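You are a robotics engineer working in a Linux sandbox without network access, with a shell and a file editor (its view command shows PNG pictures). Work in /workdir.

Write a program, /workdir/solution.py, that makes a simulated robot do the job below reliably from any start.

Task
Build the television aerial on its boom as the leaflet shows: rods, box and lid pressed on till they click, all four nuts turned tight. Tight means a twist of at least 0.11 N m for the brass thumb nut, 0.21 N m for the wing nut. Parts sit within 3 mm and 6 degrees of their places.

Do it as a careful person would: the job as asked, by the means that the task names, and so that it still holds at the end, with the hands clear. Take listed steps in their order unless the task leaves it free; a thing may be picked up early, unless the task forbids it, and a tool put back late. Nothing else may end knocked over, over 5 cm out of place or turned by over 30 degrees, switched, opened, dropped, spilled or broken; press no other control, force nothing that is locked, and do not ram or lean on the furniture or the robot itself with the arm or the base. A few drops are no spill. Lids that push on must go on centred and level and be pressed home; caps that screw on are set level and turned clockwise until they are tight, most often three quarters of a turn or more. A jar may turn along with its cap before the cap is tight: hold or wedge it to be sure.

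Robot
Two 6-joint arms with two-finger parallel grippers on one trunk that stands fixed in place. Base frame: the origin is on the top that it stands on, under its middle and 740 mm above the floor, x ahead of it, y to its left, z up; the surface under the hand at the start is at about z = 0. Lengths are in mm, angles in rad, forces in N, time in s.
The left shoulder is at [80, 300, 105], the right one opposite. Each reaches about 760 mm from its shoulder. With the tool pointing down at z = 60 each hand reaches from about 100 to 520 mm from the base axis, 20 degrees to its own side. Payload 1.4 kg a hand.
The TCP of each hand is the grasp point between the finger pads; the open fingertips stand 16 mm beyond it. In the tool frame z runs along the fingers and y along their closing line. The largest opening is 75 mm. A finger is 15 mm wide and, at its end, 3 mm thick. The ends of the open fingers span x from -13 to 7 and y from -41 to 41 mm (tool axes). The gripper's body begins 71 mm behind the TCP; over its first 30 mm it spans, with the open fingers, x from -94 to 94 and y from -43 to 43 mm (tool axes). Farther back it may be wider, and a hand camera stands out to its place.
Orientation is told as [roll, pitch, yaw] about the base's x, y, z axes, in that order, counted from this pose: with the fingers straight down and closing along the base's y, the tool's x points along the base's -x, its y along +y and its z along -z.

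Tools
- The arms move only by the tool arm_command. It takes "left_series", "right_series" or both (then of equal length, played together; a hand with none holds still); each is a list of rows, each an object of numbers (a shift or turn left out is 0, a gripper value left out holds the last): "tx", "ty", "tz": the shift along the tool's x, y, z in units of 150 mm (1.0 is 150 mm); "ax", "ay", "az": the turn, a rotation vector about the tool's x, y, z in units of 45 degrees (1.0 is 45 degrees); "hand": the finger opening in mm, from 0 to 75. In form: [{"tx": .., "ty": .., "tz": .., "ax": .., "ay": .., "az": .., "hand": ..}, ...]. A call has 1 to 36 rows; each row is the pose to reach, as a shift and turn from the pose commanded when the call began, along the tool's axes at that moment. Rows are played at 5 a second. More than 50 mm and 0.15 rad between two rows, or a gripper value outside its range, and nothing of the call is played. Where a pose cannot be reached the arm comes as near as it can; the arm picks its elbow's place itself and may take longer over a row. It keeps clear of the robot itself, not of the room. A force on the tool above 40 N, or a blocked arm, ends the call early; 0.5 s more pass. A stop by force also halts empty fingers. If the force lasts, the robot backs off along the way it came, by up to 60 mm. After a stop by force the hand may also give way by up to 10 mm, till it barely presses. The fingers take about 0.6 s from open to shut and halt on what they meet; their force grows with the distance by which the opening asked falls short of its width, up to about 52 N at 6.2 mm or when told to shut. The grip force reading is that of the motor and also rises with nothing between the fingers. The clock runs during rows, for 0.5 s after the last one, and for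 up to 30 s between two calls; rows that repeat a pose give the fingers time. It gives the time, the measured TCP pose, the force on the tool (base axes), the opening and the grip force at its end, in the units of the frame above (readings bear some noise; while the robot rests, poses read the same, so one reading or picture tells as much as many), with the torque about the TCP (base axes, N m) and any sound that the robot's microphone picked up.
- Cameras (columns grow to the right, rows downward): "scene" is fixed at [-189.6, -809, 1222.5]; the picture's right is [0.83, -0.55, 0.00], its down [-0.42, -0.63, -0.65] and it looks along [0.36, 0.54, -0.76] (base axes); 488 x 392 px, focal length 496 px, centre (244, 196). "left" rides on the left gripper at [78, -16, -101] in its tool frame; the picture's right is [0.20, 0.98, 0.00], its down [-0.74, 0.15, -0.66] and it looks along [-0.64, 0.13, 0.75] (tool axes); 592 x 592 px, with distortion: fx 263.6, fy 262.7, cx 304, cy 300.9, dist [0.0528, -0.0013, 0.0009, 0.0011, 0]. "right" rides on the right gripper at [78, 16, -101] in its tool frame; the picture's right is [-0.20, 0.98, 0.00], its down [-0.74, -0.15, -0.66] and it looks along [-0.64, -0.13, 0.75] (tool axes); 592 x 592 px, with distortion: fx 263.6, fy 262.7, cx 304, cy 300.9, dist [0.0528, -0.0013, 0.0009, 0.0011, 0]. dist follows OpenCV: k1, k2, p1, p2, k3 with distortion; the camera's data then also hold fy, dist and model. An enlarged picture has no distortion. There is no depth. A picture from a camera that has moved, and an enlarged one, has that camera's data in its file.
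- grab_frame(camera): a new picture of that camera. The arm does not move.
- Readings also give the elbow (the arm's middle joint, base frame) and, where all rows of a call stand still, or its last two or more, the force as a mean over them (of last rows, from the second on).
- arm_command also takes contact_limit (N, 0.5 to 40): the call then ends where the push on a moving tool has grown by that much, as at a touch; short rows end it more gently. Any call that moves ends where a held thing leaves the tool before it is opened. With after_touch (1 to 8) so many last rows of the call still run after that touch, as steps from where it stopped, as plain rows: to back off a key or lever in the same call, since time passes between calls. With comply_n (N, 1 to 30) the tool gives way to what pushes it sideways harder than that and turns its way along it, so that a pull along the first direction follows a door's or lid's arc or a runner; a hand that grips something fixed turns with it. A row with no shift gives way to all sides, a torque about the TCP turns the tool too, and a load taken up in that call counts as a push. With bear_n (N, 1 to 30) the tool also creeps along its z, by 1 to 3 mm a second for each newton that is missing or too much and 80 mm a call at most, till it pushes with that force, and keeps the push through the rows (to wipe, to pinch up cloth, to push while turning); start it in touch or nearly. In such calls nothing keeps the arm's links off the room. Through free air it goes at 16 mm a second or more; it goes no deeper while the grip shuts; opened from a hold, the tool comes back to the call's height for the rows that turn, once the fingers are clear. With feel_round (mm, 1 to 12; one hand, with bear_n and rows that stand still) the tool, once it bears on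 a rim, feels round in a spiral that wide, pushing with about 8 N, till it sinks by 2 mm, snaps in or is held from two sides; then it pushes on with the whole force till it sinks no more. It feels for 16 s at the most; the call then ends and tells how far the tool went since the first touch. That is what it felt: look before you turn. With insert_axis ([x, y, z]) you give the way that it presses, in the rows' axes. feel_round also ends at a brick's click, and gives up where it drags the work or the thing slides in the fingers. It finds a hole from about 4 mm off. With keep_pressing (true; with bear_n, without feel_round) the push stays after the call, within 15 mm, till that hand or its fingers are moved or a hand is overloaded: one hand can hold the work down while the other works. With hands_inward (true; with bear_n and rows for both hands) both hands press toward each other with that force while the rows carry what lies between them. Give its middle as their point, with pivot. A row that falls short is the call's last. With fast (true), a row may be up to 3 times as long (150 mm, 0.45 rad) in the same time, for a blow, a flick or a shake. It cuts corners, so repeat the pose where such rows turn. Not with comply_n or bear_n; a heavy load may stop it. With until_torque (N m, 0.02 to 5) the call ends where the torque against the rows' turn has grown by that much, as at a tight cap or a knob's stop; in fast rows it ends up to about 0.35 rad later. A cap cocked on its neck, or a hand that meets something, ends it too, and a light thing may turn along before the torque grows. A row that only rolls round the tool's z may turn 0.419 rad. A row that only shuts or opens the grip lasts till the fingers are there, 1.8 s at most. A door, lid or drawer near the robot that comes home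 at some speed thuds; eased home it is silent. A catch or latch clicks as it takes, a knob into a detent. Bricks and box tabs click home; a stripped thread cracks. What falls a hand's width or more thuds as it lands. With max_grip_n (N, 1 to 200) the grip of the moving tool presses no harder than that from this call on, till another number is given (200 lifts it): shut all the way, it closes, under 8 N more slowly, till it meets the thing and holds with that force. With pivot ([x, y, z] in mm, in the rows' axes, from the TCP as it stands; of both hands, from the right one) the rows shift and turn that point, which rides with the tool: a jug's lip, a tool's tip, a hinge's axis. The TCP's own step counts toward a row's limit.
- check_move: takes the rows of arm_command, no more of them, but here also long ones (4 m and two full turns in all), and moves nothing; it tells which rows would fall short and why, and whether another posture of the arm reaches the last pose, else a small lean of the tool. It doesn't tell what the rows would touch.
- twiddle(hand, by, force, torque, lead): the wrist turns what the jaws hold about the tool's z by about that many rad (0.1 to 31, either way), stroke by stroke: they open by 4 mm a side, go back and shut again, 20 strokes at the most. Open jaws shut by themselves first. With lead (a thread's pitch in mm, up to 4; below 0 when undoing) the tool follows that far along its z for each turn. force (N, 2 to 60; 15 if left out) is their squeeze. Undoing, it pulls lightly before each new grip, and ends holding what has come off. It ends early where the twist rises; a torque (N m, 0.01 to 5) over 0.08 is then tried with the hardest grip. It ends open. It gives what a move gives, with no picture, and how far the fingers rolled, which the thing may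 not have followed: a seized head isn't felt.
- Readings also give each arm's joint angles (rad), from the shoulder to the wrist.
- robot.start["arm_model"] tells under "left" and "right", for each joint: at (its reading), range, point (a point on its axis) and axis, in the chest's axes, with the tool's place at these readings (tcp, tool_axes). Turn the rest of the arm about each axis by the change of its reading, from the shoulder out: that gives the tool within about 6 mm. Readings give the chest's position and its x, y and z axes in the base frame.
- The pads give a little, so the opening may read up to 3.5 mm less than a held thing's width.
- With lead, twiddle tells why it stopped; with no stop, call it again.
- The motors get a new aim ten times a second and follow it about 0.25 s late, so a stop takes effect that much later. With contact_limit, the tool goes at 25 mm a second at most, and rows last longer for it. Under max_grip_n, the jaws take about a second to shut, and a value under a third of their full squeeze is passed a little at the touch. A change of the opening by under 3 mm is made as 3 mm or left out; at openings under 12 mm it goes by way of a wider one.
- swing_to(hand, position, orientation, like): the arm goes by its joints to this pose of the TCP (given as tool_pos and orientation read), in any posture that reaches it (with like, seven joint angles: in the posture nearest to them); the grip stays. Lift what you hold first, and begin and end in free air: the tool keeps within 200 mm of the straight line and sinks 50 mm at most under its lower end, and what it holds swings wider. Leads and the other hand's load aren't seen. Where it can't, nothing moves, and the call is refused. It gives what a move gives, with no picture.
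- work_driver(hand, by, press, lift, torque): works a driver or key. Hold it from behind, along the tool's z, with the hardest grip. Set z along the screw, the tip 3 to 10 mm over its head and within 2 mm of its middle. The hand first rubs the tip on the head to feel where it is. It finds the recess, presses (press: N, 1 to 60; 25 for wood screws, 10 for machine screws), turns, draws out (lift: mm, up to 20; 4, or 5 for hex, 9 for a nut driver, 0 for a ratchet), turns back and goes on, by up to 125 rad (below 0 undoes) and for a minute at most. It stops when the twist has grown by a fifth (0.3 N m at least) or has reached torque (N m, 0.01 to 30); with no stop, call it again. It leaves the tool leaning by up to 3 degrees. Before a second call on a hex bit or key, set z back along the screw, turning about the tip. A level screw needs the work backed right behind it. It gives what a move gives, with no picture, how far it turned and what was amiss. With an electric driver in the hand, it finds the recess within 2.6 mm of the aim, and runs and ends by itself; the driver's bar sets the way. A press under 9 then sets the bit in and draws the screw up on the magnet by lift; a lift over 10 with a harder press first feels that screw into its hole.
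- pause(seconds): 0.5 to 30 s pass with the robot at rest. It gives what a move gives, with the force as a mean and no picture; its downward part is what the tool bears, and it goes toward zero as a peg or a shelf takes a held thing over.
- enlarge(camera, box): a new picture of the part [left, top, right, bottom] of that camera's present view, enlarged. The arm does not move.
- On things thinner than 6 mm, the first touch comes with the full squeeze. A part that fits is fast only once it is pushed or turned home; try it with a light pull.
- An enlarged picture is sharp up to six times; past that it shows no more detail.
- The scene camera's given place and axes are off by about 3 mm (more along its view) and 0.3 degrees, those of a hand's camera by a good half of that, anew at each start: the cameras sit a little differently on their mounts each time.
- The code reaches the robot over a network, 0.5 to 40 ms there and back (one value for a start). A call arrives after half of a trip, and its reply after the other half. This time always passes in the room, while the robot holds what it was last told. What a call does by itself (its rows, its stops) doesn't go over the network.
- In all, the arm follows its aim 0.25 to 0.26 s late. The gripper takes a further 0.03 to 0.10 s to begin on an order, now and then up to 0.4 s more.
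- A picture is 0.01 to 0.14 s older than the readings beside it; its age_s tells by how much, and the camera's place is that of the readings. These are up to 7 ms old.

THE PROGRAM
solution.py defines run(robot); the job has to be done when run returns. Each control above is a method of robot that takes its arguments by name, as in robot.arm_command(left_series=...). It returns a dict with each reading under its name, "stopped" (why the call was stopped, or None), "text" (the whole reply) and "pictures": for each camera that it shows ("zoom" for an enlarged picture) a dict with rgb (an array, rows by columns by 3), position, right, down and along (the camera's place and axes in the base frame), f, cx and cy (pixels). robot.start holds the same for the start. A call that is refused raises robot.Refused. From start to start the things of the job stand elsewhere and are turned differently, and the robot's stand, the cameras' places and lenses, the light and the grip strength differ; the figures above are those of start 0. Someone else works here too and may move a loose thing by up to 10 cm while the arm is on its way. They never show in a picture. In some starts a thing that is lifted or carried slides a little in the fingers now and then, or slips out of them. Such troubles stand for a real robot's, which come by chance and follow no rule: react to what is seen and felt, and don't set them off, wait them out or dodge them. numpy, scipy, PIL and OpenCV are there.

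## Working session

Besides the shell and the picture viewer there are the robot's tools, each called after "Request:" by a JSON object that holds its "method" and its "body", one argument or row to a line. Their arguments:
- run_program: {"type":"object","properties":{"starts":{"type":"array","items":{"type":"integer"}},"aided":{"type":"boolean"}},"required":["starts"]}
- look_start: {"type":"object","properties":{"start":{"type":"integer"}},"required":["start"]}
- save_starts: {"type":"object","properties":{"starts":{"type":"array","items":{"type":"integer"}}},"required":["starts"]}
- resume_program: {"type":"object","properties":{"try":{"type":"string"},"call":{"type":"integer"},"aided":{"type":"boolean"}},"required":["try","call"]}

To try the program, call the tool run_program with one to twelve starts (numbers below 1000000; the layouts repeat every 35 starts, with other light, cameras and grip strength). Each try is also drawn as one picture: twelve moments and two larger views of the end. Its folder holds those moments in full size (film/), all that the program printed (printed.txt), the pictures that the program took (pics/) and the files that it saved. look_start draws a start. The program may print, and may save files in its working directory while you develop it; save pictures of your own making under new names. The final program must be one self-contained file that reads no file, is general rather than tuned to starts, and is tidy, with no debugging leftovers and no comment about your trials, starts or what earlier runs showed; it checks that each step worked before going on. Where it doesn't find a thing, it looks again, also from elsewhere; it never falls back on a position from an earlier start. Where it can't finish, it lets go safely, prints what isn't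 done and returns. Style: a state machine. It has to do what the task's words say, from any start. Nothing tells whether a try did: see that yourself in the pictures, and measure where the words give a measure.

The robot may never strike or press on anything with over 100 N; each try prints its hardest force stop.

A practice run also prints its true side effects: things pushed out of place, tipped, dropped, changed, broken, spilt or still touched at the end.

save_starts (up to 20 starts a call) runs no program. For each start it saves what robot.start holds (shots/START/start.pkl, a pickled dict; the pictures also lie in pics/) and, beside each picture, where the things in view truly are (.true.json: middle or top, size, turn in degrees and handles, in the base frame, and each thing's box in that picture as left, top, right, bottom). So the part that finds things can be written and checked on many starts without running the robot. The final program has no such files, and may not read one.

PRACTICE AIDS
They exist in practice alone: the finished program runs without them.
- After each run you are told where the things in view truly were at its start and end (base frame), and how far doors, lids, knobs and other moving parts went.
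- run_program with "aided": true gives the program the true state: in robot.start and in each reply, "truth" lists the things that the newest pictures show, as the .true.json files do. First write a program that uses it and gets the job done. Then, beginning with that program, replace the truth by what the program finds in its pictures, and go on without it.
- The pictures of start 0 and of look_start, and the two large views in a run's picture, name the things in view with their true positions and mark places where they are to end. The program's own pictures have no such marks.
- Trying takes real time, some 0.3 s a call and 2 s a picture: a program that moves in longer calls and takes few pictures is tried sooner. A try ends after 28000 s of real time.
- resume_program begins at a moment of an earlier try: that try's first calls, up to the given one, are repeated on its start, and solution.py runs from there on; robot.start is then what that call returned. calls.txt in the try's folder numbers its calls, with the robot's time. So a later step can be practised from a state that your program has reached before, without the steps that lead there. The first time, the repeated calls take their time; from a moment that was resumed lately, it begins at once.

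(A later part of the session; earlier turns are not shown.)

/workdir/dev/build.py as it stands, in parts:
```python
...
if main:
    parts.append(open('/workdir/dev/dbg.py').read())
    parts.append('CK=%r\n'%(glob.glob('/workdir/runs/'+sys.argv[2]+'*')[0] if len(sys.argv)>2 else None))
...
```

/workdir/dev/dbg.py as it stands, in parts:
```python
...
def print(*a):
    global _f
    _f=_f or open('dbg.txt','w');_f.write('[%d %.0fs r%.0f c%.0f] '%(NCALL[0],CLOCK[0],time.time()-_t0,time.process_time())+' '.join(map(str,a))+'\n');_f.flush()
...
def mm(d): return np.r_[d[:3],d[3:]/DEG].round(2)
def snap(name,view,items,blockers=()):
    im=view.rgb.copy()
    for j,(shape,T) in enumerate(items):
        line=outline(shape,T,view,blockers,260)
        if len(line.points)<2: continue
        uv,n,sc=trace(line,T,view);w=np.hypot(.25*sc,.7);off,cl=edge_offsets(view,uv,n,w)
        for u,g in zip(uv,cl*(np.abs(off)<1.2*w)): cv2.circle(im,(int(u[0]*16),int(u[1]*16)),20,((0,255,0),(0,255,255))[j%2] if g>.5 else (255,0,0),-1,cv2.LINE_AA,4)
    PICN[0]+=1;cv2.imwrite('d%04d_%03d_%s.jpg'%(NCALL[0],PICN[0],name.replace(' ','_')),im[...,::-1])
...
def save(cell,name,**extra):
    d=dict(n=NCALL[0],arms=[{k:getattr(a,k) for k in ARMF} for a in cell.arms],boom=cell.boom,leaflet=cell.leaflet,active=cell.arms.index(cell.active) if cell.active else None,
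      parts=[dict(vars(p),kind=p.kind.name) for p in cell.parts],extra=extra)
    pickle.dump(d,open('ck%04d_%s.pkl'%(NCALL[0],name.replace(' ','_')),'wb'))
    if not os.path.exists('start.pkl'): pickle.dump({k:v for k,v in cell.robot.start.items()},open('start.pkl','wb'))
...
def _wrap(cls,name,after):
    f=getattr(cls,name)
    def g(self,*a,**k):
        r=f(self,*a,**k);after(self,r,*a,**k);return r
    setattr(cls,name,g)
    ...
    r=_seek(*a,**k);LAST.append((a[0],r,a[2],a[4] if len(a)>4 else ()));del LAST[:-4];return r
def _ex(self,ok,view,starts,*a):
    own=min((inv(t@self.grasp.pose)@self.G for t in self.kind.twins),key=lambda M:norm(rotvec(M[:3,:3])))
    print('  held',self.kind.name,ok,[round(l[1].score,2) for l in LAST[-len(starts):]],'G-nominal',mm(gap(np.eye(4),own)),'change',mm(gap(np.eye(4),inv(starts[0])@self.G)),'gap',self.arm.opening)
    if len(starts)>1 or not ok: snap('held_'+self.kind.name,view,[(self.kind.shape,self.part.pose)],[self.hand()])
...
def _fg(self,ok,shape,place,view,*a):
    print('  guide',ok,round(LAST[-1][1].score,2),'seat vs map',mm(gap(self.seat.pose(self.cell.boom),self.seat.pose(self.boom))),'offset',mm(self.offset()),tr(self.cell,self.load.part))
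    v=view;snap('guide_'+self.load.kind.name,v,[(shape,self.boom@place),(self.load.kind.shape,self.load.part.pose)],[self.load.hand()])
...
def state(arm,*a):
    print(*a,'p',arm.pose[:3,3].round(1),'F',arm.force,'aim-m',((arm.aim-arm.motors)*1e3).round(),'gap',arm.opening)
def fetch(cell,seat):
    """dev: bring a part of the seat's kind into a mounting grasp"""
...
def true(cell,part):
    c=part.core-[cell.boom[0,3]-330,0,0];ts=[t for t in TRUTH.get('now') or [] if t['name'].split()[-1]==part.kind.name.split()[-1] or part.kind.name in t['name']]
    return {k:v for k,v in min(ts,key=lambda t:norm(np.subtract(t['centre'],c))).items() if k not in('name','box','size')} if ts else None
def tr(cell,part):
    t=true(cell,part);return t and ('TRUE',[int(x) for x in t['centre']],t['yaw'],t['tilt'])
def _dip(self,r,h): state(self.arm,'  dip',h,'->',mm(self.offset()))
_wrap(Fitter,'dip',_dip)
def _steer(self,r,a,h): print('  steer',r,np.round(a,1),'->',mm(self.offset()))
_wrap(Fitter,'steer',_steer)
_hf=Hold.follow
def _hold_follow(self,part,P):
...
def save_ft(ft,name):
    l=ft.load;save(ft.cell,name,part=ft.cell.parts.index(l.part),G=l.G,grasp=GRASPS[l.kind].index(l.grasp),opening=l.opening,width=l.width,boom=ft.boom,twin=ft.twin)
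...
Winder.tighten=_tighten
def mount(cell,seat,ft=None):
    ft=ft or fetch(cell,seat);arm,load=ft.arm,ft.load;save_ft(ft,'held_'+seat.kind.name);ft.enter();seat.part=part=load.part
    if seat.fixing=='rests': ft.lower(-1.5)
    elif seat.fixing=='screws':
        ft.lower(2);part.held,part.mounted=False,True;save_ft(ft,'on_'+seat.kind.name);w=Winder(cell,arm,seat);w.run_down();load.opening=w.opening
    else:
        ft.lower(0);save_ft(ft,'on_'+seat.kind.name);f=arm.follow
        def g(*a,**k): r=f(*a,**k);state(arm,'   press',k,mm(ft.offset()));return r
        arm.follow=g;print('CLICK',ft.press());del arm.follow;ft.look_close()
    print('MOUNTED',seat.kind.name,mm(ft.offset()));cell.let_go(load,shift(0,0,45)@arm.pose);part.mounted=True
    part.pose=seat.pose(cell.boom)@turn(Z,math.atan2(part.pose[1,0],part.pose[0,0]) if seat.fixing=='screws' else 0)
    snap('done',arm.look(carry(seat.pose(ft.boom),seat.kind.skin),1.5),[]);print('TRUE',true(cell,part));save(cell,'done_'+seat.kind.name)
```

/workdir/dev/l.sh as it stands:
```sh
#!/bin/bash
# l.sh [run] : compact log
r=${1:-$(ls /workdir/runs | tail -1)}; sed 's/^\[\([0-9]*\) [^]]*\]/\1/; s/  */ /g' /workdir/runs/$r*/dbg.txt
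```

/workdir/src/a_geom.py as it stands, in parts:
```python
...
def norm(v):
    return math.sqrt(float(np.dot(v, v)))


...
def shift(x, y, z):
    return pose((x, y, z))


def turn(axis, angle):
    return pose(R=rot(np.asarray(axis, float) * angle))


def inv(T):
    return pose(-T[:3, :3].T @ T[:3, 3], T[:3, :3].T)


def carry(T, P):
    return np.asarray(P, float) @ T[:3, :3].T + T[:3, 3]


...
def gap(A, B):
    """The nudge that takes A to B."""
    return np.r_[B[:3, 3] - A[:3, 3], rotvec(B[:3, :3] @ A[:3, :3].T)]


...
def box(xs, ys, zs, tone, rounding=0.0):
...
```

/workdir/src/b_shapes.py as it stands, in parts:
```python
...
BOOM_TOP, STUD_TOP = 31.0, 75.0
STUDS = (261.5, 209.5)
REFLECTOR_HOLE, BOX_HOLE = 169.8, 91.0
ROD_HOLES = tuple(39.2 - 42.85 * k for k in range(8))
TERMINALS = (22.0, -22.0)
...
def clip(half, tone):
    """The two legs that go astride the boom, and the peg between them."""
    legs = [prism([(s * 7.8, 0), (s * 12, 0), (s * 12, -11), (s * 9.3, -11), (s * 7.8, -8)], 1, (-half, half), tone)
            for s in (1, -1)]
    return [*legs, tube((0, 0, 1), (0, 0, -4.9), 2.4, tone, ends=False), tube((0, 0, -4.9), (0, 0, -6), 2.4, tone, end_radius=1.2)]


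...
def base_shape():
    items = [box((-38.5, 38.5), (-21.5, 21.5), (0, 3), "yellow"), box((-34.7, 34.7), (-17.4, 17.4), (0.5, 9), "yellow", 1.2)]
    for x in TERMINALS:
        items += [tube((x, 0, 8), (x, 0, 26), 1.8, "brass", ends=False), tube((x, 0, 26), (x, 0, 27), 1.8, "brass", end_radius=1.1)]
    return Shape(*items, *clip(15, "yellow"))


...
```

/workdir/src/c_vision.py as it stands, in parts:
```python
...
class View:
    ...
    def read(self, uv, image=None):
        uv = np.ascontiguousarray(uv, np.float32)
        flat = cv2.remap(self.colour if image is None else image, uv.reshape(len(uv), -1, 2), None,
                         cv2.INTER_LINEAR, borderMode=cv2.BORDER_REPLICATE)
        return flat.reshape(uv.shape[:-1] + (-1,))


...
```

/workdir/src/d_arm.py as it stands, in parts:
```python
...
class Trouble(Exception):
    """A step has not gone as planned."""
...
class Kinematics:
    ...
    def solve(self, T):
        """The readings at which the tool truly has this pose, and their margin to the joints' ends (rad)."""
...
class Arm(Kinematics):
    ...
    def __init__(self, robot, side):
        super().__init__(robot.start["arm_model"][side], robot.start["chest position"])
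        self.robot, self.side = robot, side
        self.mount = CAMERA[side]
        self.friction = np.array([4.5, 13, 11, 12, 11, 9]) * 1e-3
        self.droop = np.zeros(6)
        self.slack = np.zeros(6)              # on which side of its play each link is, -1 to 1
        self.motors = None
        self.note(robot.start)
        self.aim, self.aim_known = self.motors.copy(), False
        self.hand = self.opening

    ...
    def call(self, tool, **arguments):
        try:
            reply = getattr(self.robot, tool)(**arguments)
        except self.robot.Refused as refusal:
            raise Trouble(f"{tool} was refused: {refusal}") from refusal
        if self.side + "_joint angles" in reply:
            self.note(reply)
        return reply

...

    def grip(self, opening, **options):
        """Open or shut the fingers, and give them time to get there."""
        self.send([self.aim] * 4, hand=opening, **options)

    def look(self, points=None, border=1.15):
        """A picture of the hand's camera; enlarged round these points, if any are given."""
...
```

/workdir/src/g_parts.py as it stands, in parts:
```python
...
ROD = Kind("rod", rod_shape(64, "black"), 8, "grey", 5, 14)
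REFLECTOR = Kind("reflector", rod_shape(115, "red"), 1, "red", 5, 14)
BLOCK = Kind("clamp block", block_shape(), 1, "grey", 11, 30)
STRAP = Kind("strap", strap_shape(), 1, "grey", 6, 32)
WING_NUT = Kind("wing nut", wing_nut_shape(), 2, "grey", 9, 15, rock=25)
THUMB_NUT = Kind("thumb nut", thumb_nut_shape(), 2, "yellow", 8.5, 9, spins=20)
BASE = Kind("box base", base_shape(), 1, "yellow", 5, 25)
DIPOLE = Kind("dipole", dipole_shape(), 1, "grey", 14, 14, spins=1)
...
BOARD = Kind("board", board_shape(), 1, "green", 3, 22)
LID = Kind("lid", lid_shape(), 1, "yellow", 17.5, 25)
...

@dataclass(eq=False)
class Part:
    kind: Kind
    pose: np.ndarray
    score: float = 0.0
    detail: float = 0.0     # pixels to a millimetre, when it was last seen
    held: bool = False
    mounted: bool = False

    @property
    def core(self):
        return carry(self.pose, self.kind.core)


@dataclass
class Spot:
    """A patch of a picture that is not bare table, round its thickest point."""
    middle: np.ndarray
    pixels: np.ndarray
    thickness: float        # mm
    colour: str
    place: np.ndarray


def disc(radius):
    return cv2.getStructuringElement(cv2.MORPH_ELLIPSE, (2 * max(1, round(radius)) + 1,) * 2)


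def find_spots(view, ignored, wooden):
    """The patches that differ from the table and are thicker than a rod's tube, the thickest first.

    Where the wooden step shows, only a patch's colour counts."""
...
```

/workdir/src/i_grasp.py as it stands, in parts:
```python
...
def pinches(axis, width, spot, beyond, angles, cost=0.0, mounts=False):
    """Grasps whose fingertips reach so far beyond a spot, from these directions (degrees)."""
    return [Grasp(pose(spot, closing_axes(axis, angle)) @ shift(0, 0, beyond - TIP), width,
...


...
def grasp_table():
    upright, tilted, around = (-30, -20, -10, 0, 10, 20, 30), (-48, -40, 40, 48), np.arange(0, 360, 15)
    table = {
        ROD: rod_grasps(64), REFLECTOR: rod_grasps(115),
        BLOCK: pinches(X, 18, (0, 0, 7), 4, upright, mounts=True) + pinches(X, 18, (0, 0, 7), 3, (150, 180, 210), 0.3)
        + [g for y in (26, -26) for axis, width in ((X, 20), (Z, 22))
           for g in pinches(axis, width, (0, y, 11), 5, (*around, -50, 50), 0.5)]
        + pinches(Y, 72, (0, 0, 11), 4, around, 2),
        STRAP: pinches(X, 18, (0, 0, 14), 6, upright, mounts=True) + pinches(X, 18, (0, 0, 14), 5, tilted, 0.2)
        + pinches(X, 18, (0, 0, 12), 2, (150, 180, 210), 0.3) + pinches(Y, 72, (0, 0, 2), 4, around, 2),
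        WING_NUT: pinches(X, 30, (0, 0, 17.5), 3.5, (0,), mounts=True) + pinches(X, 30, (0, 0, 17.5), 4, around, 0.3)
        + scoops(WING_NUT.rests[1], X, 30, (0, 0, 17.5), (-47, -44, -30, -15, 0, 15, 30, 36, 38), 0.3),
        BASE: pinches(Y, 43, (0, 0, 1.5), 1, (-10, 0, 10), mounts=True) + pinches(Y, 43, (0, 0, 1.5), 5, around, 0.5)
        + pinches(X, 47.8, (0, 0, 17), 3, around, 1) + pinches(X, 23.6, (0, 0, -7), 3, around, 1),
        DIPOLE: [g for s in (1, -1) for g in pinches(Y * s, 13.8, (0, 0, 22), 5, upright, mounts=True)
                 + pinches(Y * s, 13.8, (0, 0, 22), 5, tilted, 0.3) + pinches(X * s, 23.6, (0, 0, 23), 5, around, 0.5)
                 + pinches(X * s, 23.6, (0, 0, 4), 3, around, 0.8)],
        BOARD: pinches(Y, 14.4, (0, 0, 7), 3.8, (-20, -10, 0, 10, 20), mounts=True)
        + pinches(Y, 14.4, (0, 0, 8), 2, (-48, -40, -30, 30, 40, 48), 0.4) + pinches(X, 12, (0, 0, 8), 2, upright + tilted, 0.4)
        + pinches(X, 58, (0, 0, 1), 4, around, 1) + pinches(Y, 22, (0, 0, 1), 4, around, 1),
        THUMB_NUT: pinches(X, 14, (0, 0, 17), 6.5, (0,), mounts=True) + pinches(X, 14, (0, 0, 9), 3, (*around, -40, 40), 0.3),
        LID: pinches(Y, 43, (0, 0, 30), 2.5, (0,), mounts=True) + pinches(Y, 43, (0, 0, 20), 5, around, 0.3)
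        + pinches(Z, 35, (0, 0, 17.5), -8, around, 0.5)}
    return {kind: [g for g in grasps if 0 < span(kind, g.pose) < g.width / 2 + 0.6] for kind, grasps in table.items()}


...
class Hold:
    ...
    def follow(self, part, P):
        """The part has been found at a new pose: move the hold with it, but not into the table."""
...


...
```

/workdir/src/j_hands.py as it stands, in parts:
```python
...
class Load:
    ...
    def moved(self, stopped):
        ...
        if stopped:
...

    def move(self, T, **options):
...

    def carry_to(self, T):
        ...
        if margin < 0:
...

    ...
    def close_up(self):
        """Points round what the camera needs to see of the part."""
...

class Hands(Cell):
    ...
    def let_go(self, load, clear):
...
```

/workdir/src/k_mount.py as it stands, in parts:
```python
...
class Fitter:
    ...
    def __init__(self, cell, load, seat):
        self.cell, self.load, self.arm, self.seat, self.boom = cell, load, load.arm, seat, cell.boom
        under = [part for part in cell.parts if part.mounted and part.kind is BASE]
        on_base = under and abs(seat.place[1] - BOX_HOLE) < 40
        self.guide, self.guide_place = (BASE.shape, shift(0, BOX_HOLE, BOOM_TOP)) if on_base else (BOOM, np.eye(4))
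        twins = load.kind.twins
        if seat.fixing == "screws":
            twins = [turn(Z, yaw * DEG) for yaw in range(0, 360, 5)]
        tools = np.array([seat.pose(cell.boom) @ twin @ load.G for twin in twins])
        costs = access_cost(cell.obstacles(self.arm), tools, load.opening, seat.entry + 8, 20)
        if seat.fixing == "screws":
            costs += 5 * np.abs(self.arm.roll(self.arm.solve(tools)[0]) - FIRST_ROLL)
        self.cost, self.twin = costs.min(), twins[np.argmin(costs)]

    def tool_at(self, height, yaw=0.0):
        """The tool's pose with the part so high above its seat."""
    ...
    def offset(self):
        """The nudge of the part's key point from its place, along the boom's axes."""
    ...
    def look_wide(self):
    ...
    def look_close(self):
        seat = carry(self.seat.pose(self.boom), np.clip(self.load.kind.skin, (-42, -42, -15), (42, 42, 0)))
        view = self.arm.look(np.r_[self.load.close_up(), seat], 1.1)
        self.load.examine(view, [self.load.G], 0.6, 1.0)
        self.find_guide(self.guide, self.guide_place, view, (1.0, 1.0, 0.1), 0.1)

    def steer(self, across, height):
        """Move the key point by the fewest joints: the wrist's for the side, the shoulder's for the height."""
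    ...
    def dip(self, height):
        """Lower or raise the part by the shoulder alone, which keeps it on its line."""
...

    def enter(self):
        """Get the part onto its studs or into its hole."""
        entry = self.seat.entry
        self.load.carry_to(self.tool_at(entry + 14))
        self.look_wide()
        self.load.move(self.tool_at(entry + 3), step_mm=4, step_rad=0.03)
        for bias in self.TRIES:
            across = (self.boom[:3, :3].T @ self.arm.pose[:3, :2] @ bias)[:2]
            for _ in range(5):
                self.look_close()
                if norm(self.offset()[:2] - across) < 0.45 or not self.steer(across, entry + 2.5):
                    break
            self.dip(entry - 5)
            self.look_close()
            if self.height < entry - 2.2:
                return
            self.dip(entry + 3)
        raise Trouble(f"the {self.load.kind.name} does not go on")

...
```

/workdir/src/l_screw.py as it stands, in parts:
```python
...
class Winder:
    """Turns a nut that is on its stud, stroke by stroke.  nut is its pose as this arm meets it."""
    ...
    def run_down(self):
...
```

```bash
cd /workdir && python - <<'E'
p='src/b_shapes.py';s=open(p).read()
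s=s.replace('''items = [box((-38.5, 38.5), (-21.5, 21.5), (0, 3), "yellow"), box((-34.7, 34.7), (-17.4, 17.4), (0.5, 9), "yellow", 1.2)]''','''items = [box((-38.4, 38.4), (-21.3, 21.3), (0, 3), "yellow", 0.7), box((-34.8, 34.8), (-17.8, 17.8), (0.5, 9), "yellow", 2)]''')
open(p,'w').write(s)
p='src/i_grasp.py';s=open(p).read()
s=s.replace("BASE: pinches(Y, 43, (0, 0, 1.5), 1, (-10, 0, 10), mounts=True)","BASE: pinches(Y, 35.6, (0, 0, 7), 2.6, (-8, 0, 8), mounts=True)")
open(p,'w').write(s)
p='src/d_arm.py';s=open(p).read()
s=s.replace("""        self.motors = None
""","""        self.motors, self.heard = None, ""
""")
s=s.replace("""        if self.side + "_joint angles" in reply:
""","""        self.heard += str(reply.get("heard") or "")
        if self.side + "_joint angles" in reply:
""")
open(p,'w').write(s)
p='src/g_parts.py';s=open(p).read()
old=s[s.index("@dataclass(eq=False)\nclass Seat"):]
new='''@dataclass(eq=False)
class Seat:
    """Where a part belongs, and how it is fixed there: "rests", "clicks" or "screws"."""
    kind: Kind
    place: tuple            # from the middle of the boom's top
    fixing: str
    entry: float            # how far above its seat the part first meets what guides it
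    stop: float = 0.0       # how far above its seat the part comes to rest before it is fixed
    key: tuple = (0, 0, 0)  # the point of the part that has to be aligned
    part: Part = None

    def pose(self, boom):
        return boom @ shift(0, 0, BOOM_TOP) @ shift(*self.place)


def seats():
    """In the order of the leaflet."""
    clamp = np.mean(STUDS)
    return [Seat(BLOCK, (0, clamp, 0), "rests", 44),
            Seat(STRAP, (0, clamp, 22), "rests", 22),
            *[Seat(WING_NUT, (0, y, 26), "screws", 18, 6) for y in STUDS],
            Seat(BASE, (0, BOX_HOLE, 0), "clicks", 11, 1),
            Seat(DIPOLE, (0, BOX_HOLE + 35.4, 0.4), "rests", 18, key=(0, -35.4, 8.6)),
            Seat(BOARD, (0, BOX_HOLE, 13.8), "rests", 13.2),
            *[Seat(THUMB_NUT, (x, BOX_HOLE, 15.4), "screws", 11.6, 5) for x in TERMINALS],
            Seat(LID, (0, BOX_HOLE, 3), "clicks", 12, 1),
            Seat(REFLECTOR, (0, REFLECTOR_HOLE, 0), "clicks", 11, 1),
            *[Seat(ROD, (0, y, 0), "clicks", 11, 1) for y in ROD_HOLES]]


'''
s=s.replace(old,new);open(p,'w').write(s)
p='src/k_mount.py';s=open(p).read()
old=s[s.index("    def enter(self):"):]
new='''    def line_up(self, bias):
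        """Hold the part just above its entry, off its line by a bias along the tool's x and y."""
        across = (self.boom[:3, :3].T @ self.arm.pose[:3, :2] @ bias)[:2]
        for _ in range(5):
            self.look_close()
            if norm(self.offset()[:2] - across) < 0.45 or not self.steer(across, self.seat.entry + 2.5):
                return

    def enter(self):
        """Get the part onto its studs or into its hole, and down to its stop.

        A picture tells depth worst.  Where the part lands on the entry's rim, its height is known from that touch."""
        entry, stop, lifted = self.seat.entry, self.seat.stop, 0.0
        self.load.carry_to(self.tool_at(entry + 14))
        self.look_wide()
        self.load.move(self.tool_at(entry + 3), step_mm=4, step_rad=0.03)
        for bias in self.TRIES:
            self.line_up(bias)
            self.dip(entry - 5.5)
            self.look_close()
            if self.height > entry - 2.8:
                lift = np.clip(lifted + self.height + 0.4 - entry, -2, 2) - lifted
                self.boom, lifted = shift(0, 0, lift) @ self.boom, lifted + lift
                self.dip(entry + 3)
            else:
                self.lower(stop - 2)
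                if self.height < stop + 2.8:
                    return
                self.load.move(self.tool_at(entry + 3), step_mm=3)
        raise Trouble(f"the {self.load.kind.name} does not go on")

    def lower(self, height):
        """Slide the part down toward this height, till it is stopped."""
        self.load.move(self.tool_at(height), step_mm=3)
        self.look_close()

    def press(self):
        clicked = self.arm.press(self.tool_at(self.height))
        self.load.moved(None)
        return clicked


'''
s=s.replace(old,new)
s=s.replace("on_base = under and abs(seat.place[1] - BOX_HOLE) < 40","on_base = under and load.kind in (DIPOLE, BOARD, THUMB_NUT)")
s=s.replace("""        seat = carry(self.seat.pose(self.boom), np.clip(self.load.kind.skin, (-42, -42, -15), (42, 42, 0)))
        view = self.arm.look(np.r_[self.load.close_up(), seat], 1.1)
""","""        seat = np.clip(self.load.kind.skin, (-42, -42, -15), (42, 42, 0))
        if self.seat.fixing == "clicks":
            seat = np.r_[seat, [(0, -52, 0)]]
        view = self.arm.look(np.r_[self.load.close_up(), carry(self.seat.pose(self.boom), seat)], 1.1)
""")
s=s.replace("        tools = np.array([seat.pose(cell.boom) @ twin @ load.G for twin in twins])","        tools = np.array([seat.pose(cell.boom) @ shift(0, 0, 2.5) @ twin @ load.G for twin in twins])")
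s=s.replace("load.opening, seat.entry + 8, 20)\n        if seat.fixing","load.opening, seat.entry + 5, 20)\n        if seat.fixing")
open(p,'w').write(s)
p='src/d_arm.py';s=open(p).read()
s=s.replace('''    def grip(self, opening''','''    def press(self, T):
        """Bear down at this pose harder and harder, until something snaps home.  Returns whether it has."""
        q, self.heard = self.solve(T)[0], ""
        for force in range(9, 40, 3):
            if self.follow([q, q], push=-force * Z) or "snap" in self.heard:
                break
        self.follow([q, q], push=np.outer((force / 2 * self.aim_known, 0), -Z))
        return "snap" in self.heard

    def grip(self, opening''')
open(p,'w').write(s)
p='dev/dbg.py';s=open(p).read()
old=s[s.index("def mount(cell"):]
new='''def _press(self,r,T): state(self,'  pressed',r,self.heard)
_wrap(Arm,'press',_press)
def mount(cell,seat,ft=None):
    ft=ft or fetch(cell,seat);arm,load=ft.arm,ft.load;save_ft(ft,'held_'+seat.kind.name);ft.enter();seat.part=part=load.part
    if seat.fixing=='screws':
        part.held,part.mounted=False,True;save_ft(ft,'on_'+seat.kind.name);w=Winder(cell,arm,seat);w.run_down();load.opening=w.opening
    elif seat.fixing=='clicks':
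        save_ft(ft,'on_'+seat.kind.name);assert ft.press();ft.look_close()
    print('MOUNTED',seat.kind.name,mm(ft.offset()));cell.let_go(load,shift(0,0,45)@arm.pose);part.mounted=True
    part.pose=seat.pose(cell.boom)@turn(Z,math.atan2(part.pose[1,0],part.pose[0,0]) if seat.fixing=='screws' else 0)
    snap('done',arm.look(carry(seat.pose(ft.boom),seat.kind.skin),1.5),[]);print('TRUE',true(cell,part));save(cell,'done_'+seat.kind.name)
'''
s=s.replace(old,new)
s=s.replace("print('  held',self.kind.name,ok,[round(l[1].score,2) for l in LAST[-len(starts):]],'G-nominal',mm(gap(np.eye(4),own)),'change',mm(gap(np.eye(4),inv(starts[0])@self.G)),'gap',self.arm.opening)","HELD[:]=[round(LAST[-1][1].score,2),mm(gap(np.eye(4),own)).round(1)]\n    if len(starts)>1 or not ok: print('  held',self.kind.name,ok,[round(l[1].score,2) for l in LAST[-len(starts):]],'G',HELD[1],'gap',self.arm.opening)")
s=s.replace("def _ex(self","HELD=[0,0]\ndef _ex(self")
s=s.replace("print('  guide',ok,round(LAST[-1][1].score,2),'seat vs map',mm(gap(self.seat.pose(self.cell.boom),self.seat.pose(self.boom))),'offset',mm(self.offset()),","print('  look',*HELD,'guide',round(LAST[-1][1].score,2),mm(gap(self.seat.pose(self.cell.boom),self.seat.pose(self.boom)))[:3].round(1),'off',mm(self.offset()).round(1),")
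s=s.replace("def _dip(self,r,h): state(self.arm,'  dip',h,'->',mm(self.offset()))","def _dip(self,r,h): print('  dip %.1f -> %.1f'%(h,self.height),self.arm.force)")
s=s.replace("def _steer(self,r,a,h): print('  steer',r,np.round(a,1),'->',mm(self.offset()))\n_wrap(Fitter,'steer',_steer)\n","")
s=s.replace("return t and ('TRUE',[int(x) for x in t['centre']],t['yaw'],t['tilt'])","return t and 'T%s %d %d'%([int(x) for x in t['centre']],t['yaw'],t['tilt'])")
open(p,'w').write(s)
E
python dev/build.py dev/m9.py 031_start0/ck0725
```

```text
CK='/workdir/runs/031_start0/ck0725_done.pkl'
```

Request:
{"method": "resume_program", "body": {
  "try": "031_start0",
  "call": 725,
  "aided": true
}}

```text
start 0: the program crashed; ended at 2295 s after 596 calls; force stops 0; side effects: yagi lid is still touched; picture: runs/032_start0/film.png
truly, at the start (base frame, mm): folded dipole middle [476.0, 504.0, 11.0], turned -149.0 degrees; matching board middle [478.0, 52.0, 7.0], turned -87.0 degrees; mast clamp block middle [227.0, 440.0, 11.0], turned 176.0 degrees; mast clamp strap middle [687.0, 407.0, 8.0], turned 54.0 degrees; short aerial rod middle [195.0, -409.0, 8.0], turned 138.0 degrees; short aerial rod middle [196.0, -222.0, 8.0], turned -12.0 degrees; short aerial rod middle [444.0, -271.0, 8.0], turned 22.0 degrees; short aerial rod middle [582.0, -336.0, 8.0], turned 149.0 degrees; short aerial rod middle [331.0, -394.0, 8.0], turned 36.0 degrees; short aerial rod middle [587.0, -437.0, 8.0], turned -104.0 degrees; short aerial rod middle [184.0, 0.0, 8.0], turned -176.0 degrees; short aerial rod middle [416.0, -127.0, 8.0], turned -11.0 degrees; long reflector rod middle [160.0, 204.0, 8.0], turned -6.0 degrees; junction box base middle [457.0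, 291.0, 19.0], turned -83.0 degrees; brass thumb nut middle [484.0, -77.0, 9.0], turned 167.0 degrees; junction box lid middle [494.0, 162.0, 18.0], turned 69.0 degrees
truly, at the end (base frame, mm): folded dipole middle [330.0, 130.0, 45.0], turned -90.0 degrees; matching board middle [329.0, 112.0, 52.0], turned -91.0 degrees; mast clamp block middle [330.0, 257.0, 42.0], turned 90.0 degrees; mast clamp strap middle [330.0, 257.0, 61.0], turned -90.0 degrees; short aerial rod middle [195.0, -409.0, 8.0], turned 138.0 degrees; short aerial rod middle [196.0, -222.0, 8.0], turned -12.0 degrees; short aerial rod middle [444.0, -271.0, 8.0], turned 22.0 degrees; short aerial rod middle [582.0, -336.0, 8.0], turned 149.0 degrees; short aerial rod middle [331.0, -394.0, 8.0], turned 36.0 degrees; short aerial rod middle [587.0, -437.0, 8.0], turned -104.0 degrees; short aerial rod middle [184.0, 0.0, 8.0], turned -176.0 degrees; short aerial rod middle [416.0, -127.0, 8.0], turned -11.0 degrees; long reflector rod middle [160.0, 204.0, 8.0], turned -6.0 degrees; junction box base middle [330.0, 112.0, 39.0], turned -90.0 degrees; junction box lid middle [427.0, 466.0, 44.0], turned 179.0 degrees; tuner module middle [287.0, -658.0, 31.0], turned -90.0 degrees
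Traceback (most recent call last):
  File "solution.py", line 2391, in run
    mount(cell,seat,ft);ft=None
    ~~~~~^^^^^^^^^^^^^^
  File "solution.py", line 2376, in mount
    ft=ft or fetch(cell,seat);arm,load=ft.arm,ft.load;save_ft(ft,'held_'+seat.kind.name);ft.enter();seat.part=part=load.part
                                                                                         ~~~~~~~~^^
  File "solution.py", line 2133, in enter
    self.load.carry_to(self.tool_at(entry + 14))
    ~~~~~~~~~~~~~~~~~~^^^^^^^^^^^^^^^^^^^^^^^^^^
  File "solution.py", line 1935, in carry_to
    self.cell.travel(self.arm, q, self.points)
    ~~~~~~~~~~~~~~~~^^^^^^^^^^^^^^^^^^^^^^^^^^
  File "solution.py", line 1426, in travel
    stopped = arm.follow(self.obstacles(arm).way_to(goal, max(arm.opening, hand or 0), load), free=True, hand=hand)
                         ~~~~~~~~~~~~~~~~~~~~~~~~~~^^^^^^^^^^^^^^^^^^^^^^^^^^^^^^^^^^^^^^^^^
  File "solution.py", line 1019, in way_to
    raise Trouble("there is no clear way")
<run_path>.Trouble: there is no clear way
```

```bash
cd /workdir && dev/l.sh | cut -c1-170 | head -90
```

```text
725 PLAN dipole [499. 510. 17.] left w 13.8 cost 0.00 tool z [ 0.19 0.14 -0.97] mounts True
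727 refind dipole 0.8 moved [ 1.12 -1.86 -1.34 -0.28 0.03 -0.26] vs rest [1.06 0.78 0.26]
727 hold.follow [ 1.12 -1.86 -1.34 -0.28 0.03 -0.26] floor 0.6 score 
729 hold.follow [-0.74 2.15 -0.04 0.06 0.14 0.92] floor 0.6 score 0.64
732 settled [0.65 0.16 1.41] -> [-0.57 0.77 0.35 -0.11 -0.03 0.02] calls 2 F [-0.2 -1.5 -0.4]
735 held dipole True [0.65, 0.65] G [ 3.7 0.3 -3.5 -1.2 1. -0.4] gap 13.1
737 look 0.7 [ 3.2 0.2 -0.8 -0.7 -0.9 -0.4] guide 0.81 [2.4 2. 0.9] off [-5. -1.2 32.3 0.4 2.1 0.1] T[325, 130, 77] -90 1
739 look 0.63 [ 3.1 -0. -1.9 -1.4 -0.3 -0.3] guide 0.41 [2.4 2. 0.9] off [-0.2 -0.8 18. -0.5 -0.1 -0. ] T[333, 134, 64] -89 1
744 look 0.59 [ 3.1 -0.2 -2.1 -1.5 -0. -0.3] guide 0.76 [1. 0.2 0.9] off [ 1.7 3.3 18.1 -0.6 -0.6 0.2] T[332, 134, 64] -89 2
748 look 0.61 [ 3.2 -0.2 -2.2 -1.6 0. -0.3] guide 0.82 [-0.1 0.4 0.8] off [ 1.4 0.4 19.3 -1.6 -0.3 0.1] T[331, 131, 65] -90 1
753 look 0.61 [ 3.1 -0.2 -2.2 -1.6 0.1 -0.2] guide 0.86 [0.1 0.2 0.8] off [-0.6 -0.4 19.6 -2. -0.1 0.2] T[329, 130, 65] -90 1
756 look 0.62 [ 3.1 -0.2 -2.2 -1.6 0.1 -0.2] guide 0.86 [ 0.4 -0. 0.8] off [-0.4 -0.1 19.5 -1.9 -0.2 0.2] T[329, 131, 65] -90 1
757 dip 12.5 -> 11.8 [ 1.3 -0.5 -0.6]
758 look 0.63 [ 3.1 -0.2 -2.1 -1.7 0.1 -0.2] guide 0.82 [-0.2 0.3 0.8] off [-0.7 -0. 12.1 -1.4 1. 0.2] T[329, 131, 57] -90 0
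760 look 0.62 [ 3.1 -0.3 -2.1 -2. 0.2 -0.4] guide 0.85 [0.5 1.2 0.7] off [-0.1 0.1 0. -0.6 -0.1 0.2] T[330, 131, 46] -89 1
760 MOUNTED dipole [-0.06 0.13 0.02 -0.65 -0.08 0.16]
763 TRUE {'centre': [330.0, 131.0, 45.0], 'yaw': -90.0, 'tilt': 0, 'foot_top_z': [31.0, 59.0]}
763 PLAN board [485. 55. -0.] left w 14.4 cost 0.00 tool z [ 0.48 0.01 -0.88] mounts False
765 refind board 0.77 moved [ 4.35 -1.39 -1.36 1.36 0. 0.49] vs rest [-4.41 0.02 1.03]
765 hold.follow [ 4.35 -1.39 -1.36 1.36 0. 0.49] floor -4.9 score 0.85
767 hold.follow [-2.94 -4.84 0.25 0.14 1.62 -0.59] floor -5.6 score 0.93
779 settled [-0.41 -0.06 3.43] -> [-0.77 0.37 -0.4 0. 0.31 -0.29] calls 11 F [ 1.7 -1.2 0.5]
782 held board True [0.9, 0.9] G [ 1.6 -0.2 -0.3 0.4 1.6 0.5] gap 20.7
782 dest [125. -35. 0.] tilt 0
786 set down p [124.7 0.5 64.4] F [-0.8 3.7 -2.3] aim-m [ -1. 1. -10. 7. 2. 5.] gap 27.7
786 PLAN board [125. -35. 3.] left w 14.4 cost 0.00 tool z [ 0. 0. -1.] mounts True
788 refind board 0.94 moved [-0.28 -2.55 -0.06 -1.27 0.17 -0.03] vs rest [-0.06 -1.27 0.17]
788 hold.follow [-0.28 -2.55 -0.06 -1.27 0.17 -0.03] floor -0.7 score 0.9
790 hold.follow [1.12 2.02 1.44 0.9 0.26 0.1 ] floor 1.1 score 0.91
791 settled [-0.6 0.21 -0.15] -> [-0.6 0.21 -0.15 -0.08 0.08 -0.17] calls 0 F [-0.9 2.9 -0.3]
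794 held board True [0.91, 0.91] G [ 1.4 -0.2 1.6 -0.5 -0.7 -0.2] gap 20.9
796 look 0.81 [ 1.5 -0.4 0.2 -0.6 0. -0.8] guide 0.83 [-1.2 -1.3 0.5] off [ 2.5 3.1 23.9 0.1 -0.8 -0.2] T[330, 115, 78] -90 1
798 look 0.91 [ 1.4 -0.4 1.3 -0.8 -0.3 -0.3] guide 0.82 [-0.8 1.1 0.5] off [ 0.9 -2.6 15.4 -0.3 0.2 0.7] T[328, 110, 68] -89 0
804 look 0.92 [ 1.2 -0.4 1.8 -1. -0.7 -0.2] guide 0.96 [0.5 0.4 0.5] off [-1.8 0.8 15.7 0.4 0.7 0.5] T[327, 113, 68] -89 1
807 look 0.94 [ 1.1 -0.4 2. -1. -0.8 -0.2] guide 0.97 [1. 0.3 0.5] off [-0.8 0.1 15.6 0.1 0.5 0.5] T[329, 113, 68] -89 1
810 look 0.92 [ 1.2 -0.3 2. -1. -0.8 -0.2] guide 0.96 [0.8 0.4 0.5] off [-0. -0.4 15.4 0.1 0.3 0.4] T[329, 112, 68] -89 1
811 dip 7.7 -> 11.4 [-0.5 -0.4 0.8]
812 look 0.94 [ 1.1 -0.4 2. -1.2 -0.6 -0.2] guide 0.95 [0.5 0.4 0.5] off [-0.2 -0.3 11.4 0.2 0.7 0.4] T[329, 112, 64] -89 1
813 dip 16.2 -> 12.8 [-0.8 -0.1 -0.7]
814 look 0.93 [ 1.1 -0.3 2. -1.1 -0.5 -0.2] guide 0.88 [ 0.8 0.8 -0.9] off [-0.4 -0.6 12.7 0.4 0.6 0.5] T[329, 112, 64] -89 1
822 look 0.91 [ 1.1 -0.3 2. -1. -0.6 -0.2] guide 0.88 [ 1.1 0.8 -0.8] off [ 0.4 -0.8 16.6 0.1 -0.1 0.6] T[330, 112, 68] -89 1
826 look 0.93 [ 1.1 -0.3 2. -0.9 -0.7 -0.2] guide 0.88 [ 1.4 0.4 -0.8] off [-0.6 0.2 16.7 0.3 0.1 0.7] T[329, 113, 68] -89 1
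827 dip 7.7 -> 12.9 [-3.7 1.2 0.1]
828 look 0.92 [ 1.1 -0.4 2. -1.3 -0.5 -0.2] guide 0.91 [ 0.9 0.8 -0.8] off [-0.9 0.3 12.9 0.4 0.7 0.7] T[329, 113, 64] -89 1
829 dip 16.2 -> 12.8 [-0.3 0. -1.1]
830 look 0.91 [ 1.1 -0.4 2. -1.2 -0.5 -0.2] guide 0.87 [ 0.6 0.7 -0.6] off [-0.6 0.4 12.7 0.4 0.7 0.8] T[329, 113, 64] -89 1
837 look 0.93 [ 1.1 -0.3 2. -1. -0.5 -0.2] guide 0.9 [ 0.9 0.7 -0.6] off [-0.5 -0. 15.6 0.2 0.2 0.7] T[329, 113, 67] -89 1
838 dip 7.7 -> 13.1 [ 1. -0.8 1.6]
839 look 0.93 [ 1.1 -0.4 2. -1.1 -0.4 -0.2] guide 0.9 [ 1.6 0.3 -0.6] off [-0.7 0.1 13. 0.3 0.4 0.8] T[329, 113, 64] -89 1
840 dip 16.2 -> 14.1 [-0.1 0.4 -1.4]
841 look 0.92 [ 1.1 -0.4 2. -1.1 -0.5 -0.2] guide 0.89 [ 1.2 0.2 -0.3] off [-0.1 0. 14.1 0.2 0.3 0.7] T[330, 113, 66] -89 1
849 look 0.92 [ 1.1 -0.4 2. -1.1 -0.4 -0.2] guide 0.88 [ 0.8 0.7 -0.3] off [ 3. -1. 16.5 -0.2 -0.8 0.7] T[333, 112, 68] -89 2
855 look 0.92 [ 1.1 -0.4 2.1 -1.1 -0.5 -0.2] guide 0.87 [ 0.5 0.6 -0.3] off [ 0.1 1. 16.6 0.2 -0. 0.7] T[330, 113, 68] -89 1
858 look 0.92 [ 1.1 -0.3 2. -1. -0.5 -0.2] guide 0.86 [ 0.9 0.4 -0.2] off [ 0.6 0.7 16.3 0.2 -0.3 0.7] T[330, 113, 68] -89 1
859 dip 7.7 -> 12.2 [-1.2 0.6 0.4]
860 look 0.94 [ 1.1 -0.4 2. -1.2 -0.4 -0.2] guide 0.89 [ 0.6 0.7 -0.2] off [ 0.4 0.7 12.1 0.3 0.2 0.6] T[330, 113, 64] -89 1
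861 dip 16.2 -> 13.5 [ 1.3 -1.1 -0.2]
862 look 0.92 [ 1. -0.4 2.1 -1.1 -0.4 -0.2] guide 0.91 [ 0.8 0.9 -0.8] off [ 0.2 0.4 13.6 0.3 0.1 0.7] T[330, 113, 64] -89 1
863 dip 7.7 -> 12.7 [-1.4 0.4 0.9]
864 look 0.92 [ 1. -0.4 2.2 -1.2 -0.3 -0.2] guide 0.88 [ 0.5 1.1 -0.8] off [ 0.4 0.2 12.7 0.3 0.2 0.8] T[330, 113, 64] -89 1
865 dip 16.2 -> 13.0 [ 0.3 -0.8 0.3]
866 look 0.93 [ 1. -0.4 2.1 -1.2 -0.4 -0.2] guide 0.91 [ 0.7 0.8 -0.8] off [ 0.6 0.2 12.9 0.2 0.1 0.8] T[330, 113, 64] -89 1
872 look 0.92 [ 1. -0.3 2. -1.1 -0.3 -0.2] guide 0.89 [ 0.9 0.6 -0.8] off [-0.1 -1.3 15.5 -0.4 -0.1 0.8] T[330, 111, 67] -89 1
875 look 0.92 [ 1. -0.3 2. -1. -0.3 -0.2] guide 0.91 [ 0.9 0.7 -0.8] off [ 0. -1.1 15.5 -0.3 -0.1 0.8] T[330, 112, 67] -89 1
876 dip 7.7 -> 10.5 [ 1.7 -0.7 0. ]
877 look 0.88 [ 1. -0.4 2.1 -1.2 -0.3 -0.2] guide 0.89 [ 1.4 0.6 -0.7] off [-1.1 -0.7 10.5 -0.1 0.6 0.8] T[329, 112, 61] -89 1
878 dip 16.2 -> 14.4 [-0.2 0.1 -0.6]
879 look 0.91 [ 1. -0.4 2.1 -1.2 -0.4 -0.2] guide 0.91 [ 0.7 0.7 -0.8] off [-0.4 -0.9 14.4 -0.4 0.1 0.8] T[329, 112, 65] -89 1
883 look 0.92 [ 1. -0.4 2.1 -1.2 -0.4 -0.2] guide 0.89 [ 0.8 0.9 -0.8] off [-2.8 0.5 14.9 -0.2 0.6 0.9] T[327, 113, 66] -89 1
888 look 0.93 [ 1. -0.4 2.1 -1.2 -0.4 -0.2] guide 0.81 [ 1.3 0.1 -0.8] off [-1.5 0.3 15. -0.5 0.2 0.1] T[328, 113, 66] -90 1
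889 dip 7.7 -> 13.4 [-0.2 0.7 2.1]
890 look 0.93 [ 1.1 -0.4 2.1 -1.2 -0.4 -0.2] guide 0.87 [ 1.3 0. -0.7] off [-1.6 0.4 13.4 -0.4 0.5 0. ] T[328, 113, 65] -90 1
891 dip 16.2 -> 16.0 [ 2.4 -1.7 0. ]
892 look 0.93 [ 1. -0.3 2.1 -1.1 -0.5 -0.2] guide 0.89 [ 1. 0.2 -0.1] off [-1.3 0.3 16. -0.6 0.1 -0.1] T[329, 113, 68] -90 1
896 look 0.92 [ 1.1 -0.4 2.1 -1.2 -0.4 -0.2] guide 0.89 [ 0.6 0.3 -0.1] off [ 1.7 -0.2 15.5 -0.7 -0.6 -0.2] T[331, 112, 67] -90 1
897 dip 7.7 -> 7.7 [-0.6 -0.1 0.4]
898 look 0.9 [ 1.1 -0.4 2.1 -1.2 -0.5 -0.1] guide 0.86 [ 1.4 0.2 -0. ] off [-0.3 0.6 7.6 0. 0.8 -0.2] T[330, 113, 59] -90 1
900 look 0.9 [ 1. -0.4 2.2 -1.4 -0.5 -0.1] guide 0.85 [1.1 0.3 0. ] off [ 0.2 0.2 0.2 -0.2 0. 0. ] T[330, 113, 52] -90 2
900 MOUNTED board [ 0.25 0.19 0.22 -0.2 0. 0.04]
903 TRUE {'centre': [330.0, 113.0, 52.0], 'yaw': -90.0, 'tilt': 0, 'foot_top_z': [45.0, 58.0]}
903 PLAN thumb nut [497. -77. 4.] right w 14 cost 0.00 tool z [ 0.24 0.09 -0.97] mounts False
906 refind thumb nut 0.81 moved [-1.9 -0.62 1.22 0.9 -1.93 1.5 ] vs rest [-3.56 0.61 -1.96]
906 hold.follow [-1.9 -0.62 1.22 0.9 -1.93 1.5 ] floor -3.8 score 0.85
908 hold.follow [-2.33 1.33 1.56 -0.49 1.61 -0.64] floor -2.0 score 0.91
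914 settled [ 0.09 -0.16 1.35] -> [-0.25 -0.27 -1.33 -0.03 0.17 -0.28] calls 5 F [-4. -1.7 -0.6]
917 held thumb nut True [0.98, 0.98] G [ 0. -0.2 -0.2 -0. -0.2 0.4] gap 13.3
917 dest [125. -35. 0.] tilt 0
921 set down p [120.8 -52. 74.9] F [-0.2 -1.4 -0.6] aim-m [ 6. 2. 1. -3. 5. -0.] gap 28.1
921 PLAN thumb nut [ 267. -123. 9.] left w 14 cost 0.72 tool z [ 0.01 0.01 -1. ] mounts True
924 refind thumb nut 0.82 moved [ 3.16 0.77 -0.65 0.74 -0.8 2.99] vs rest [-0.14 1.56 -1.17]
```

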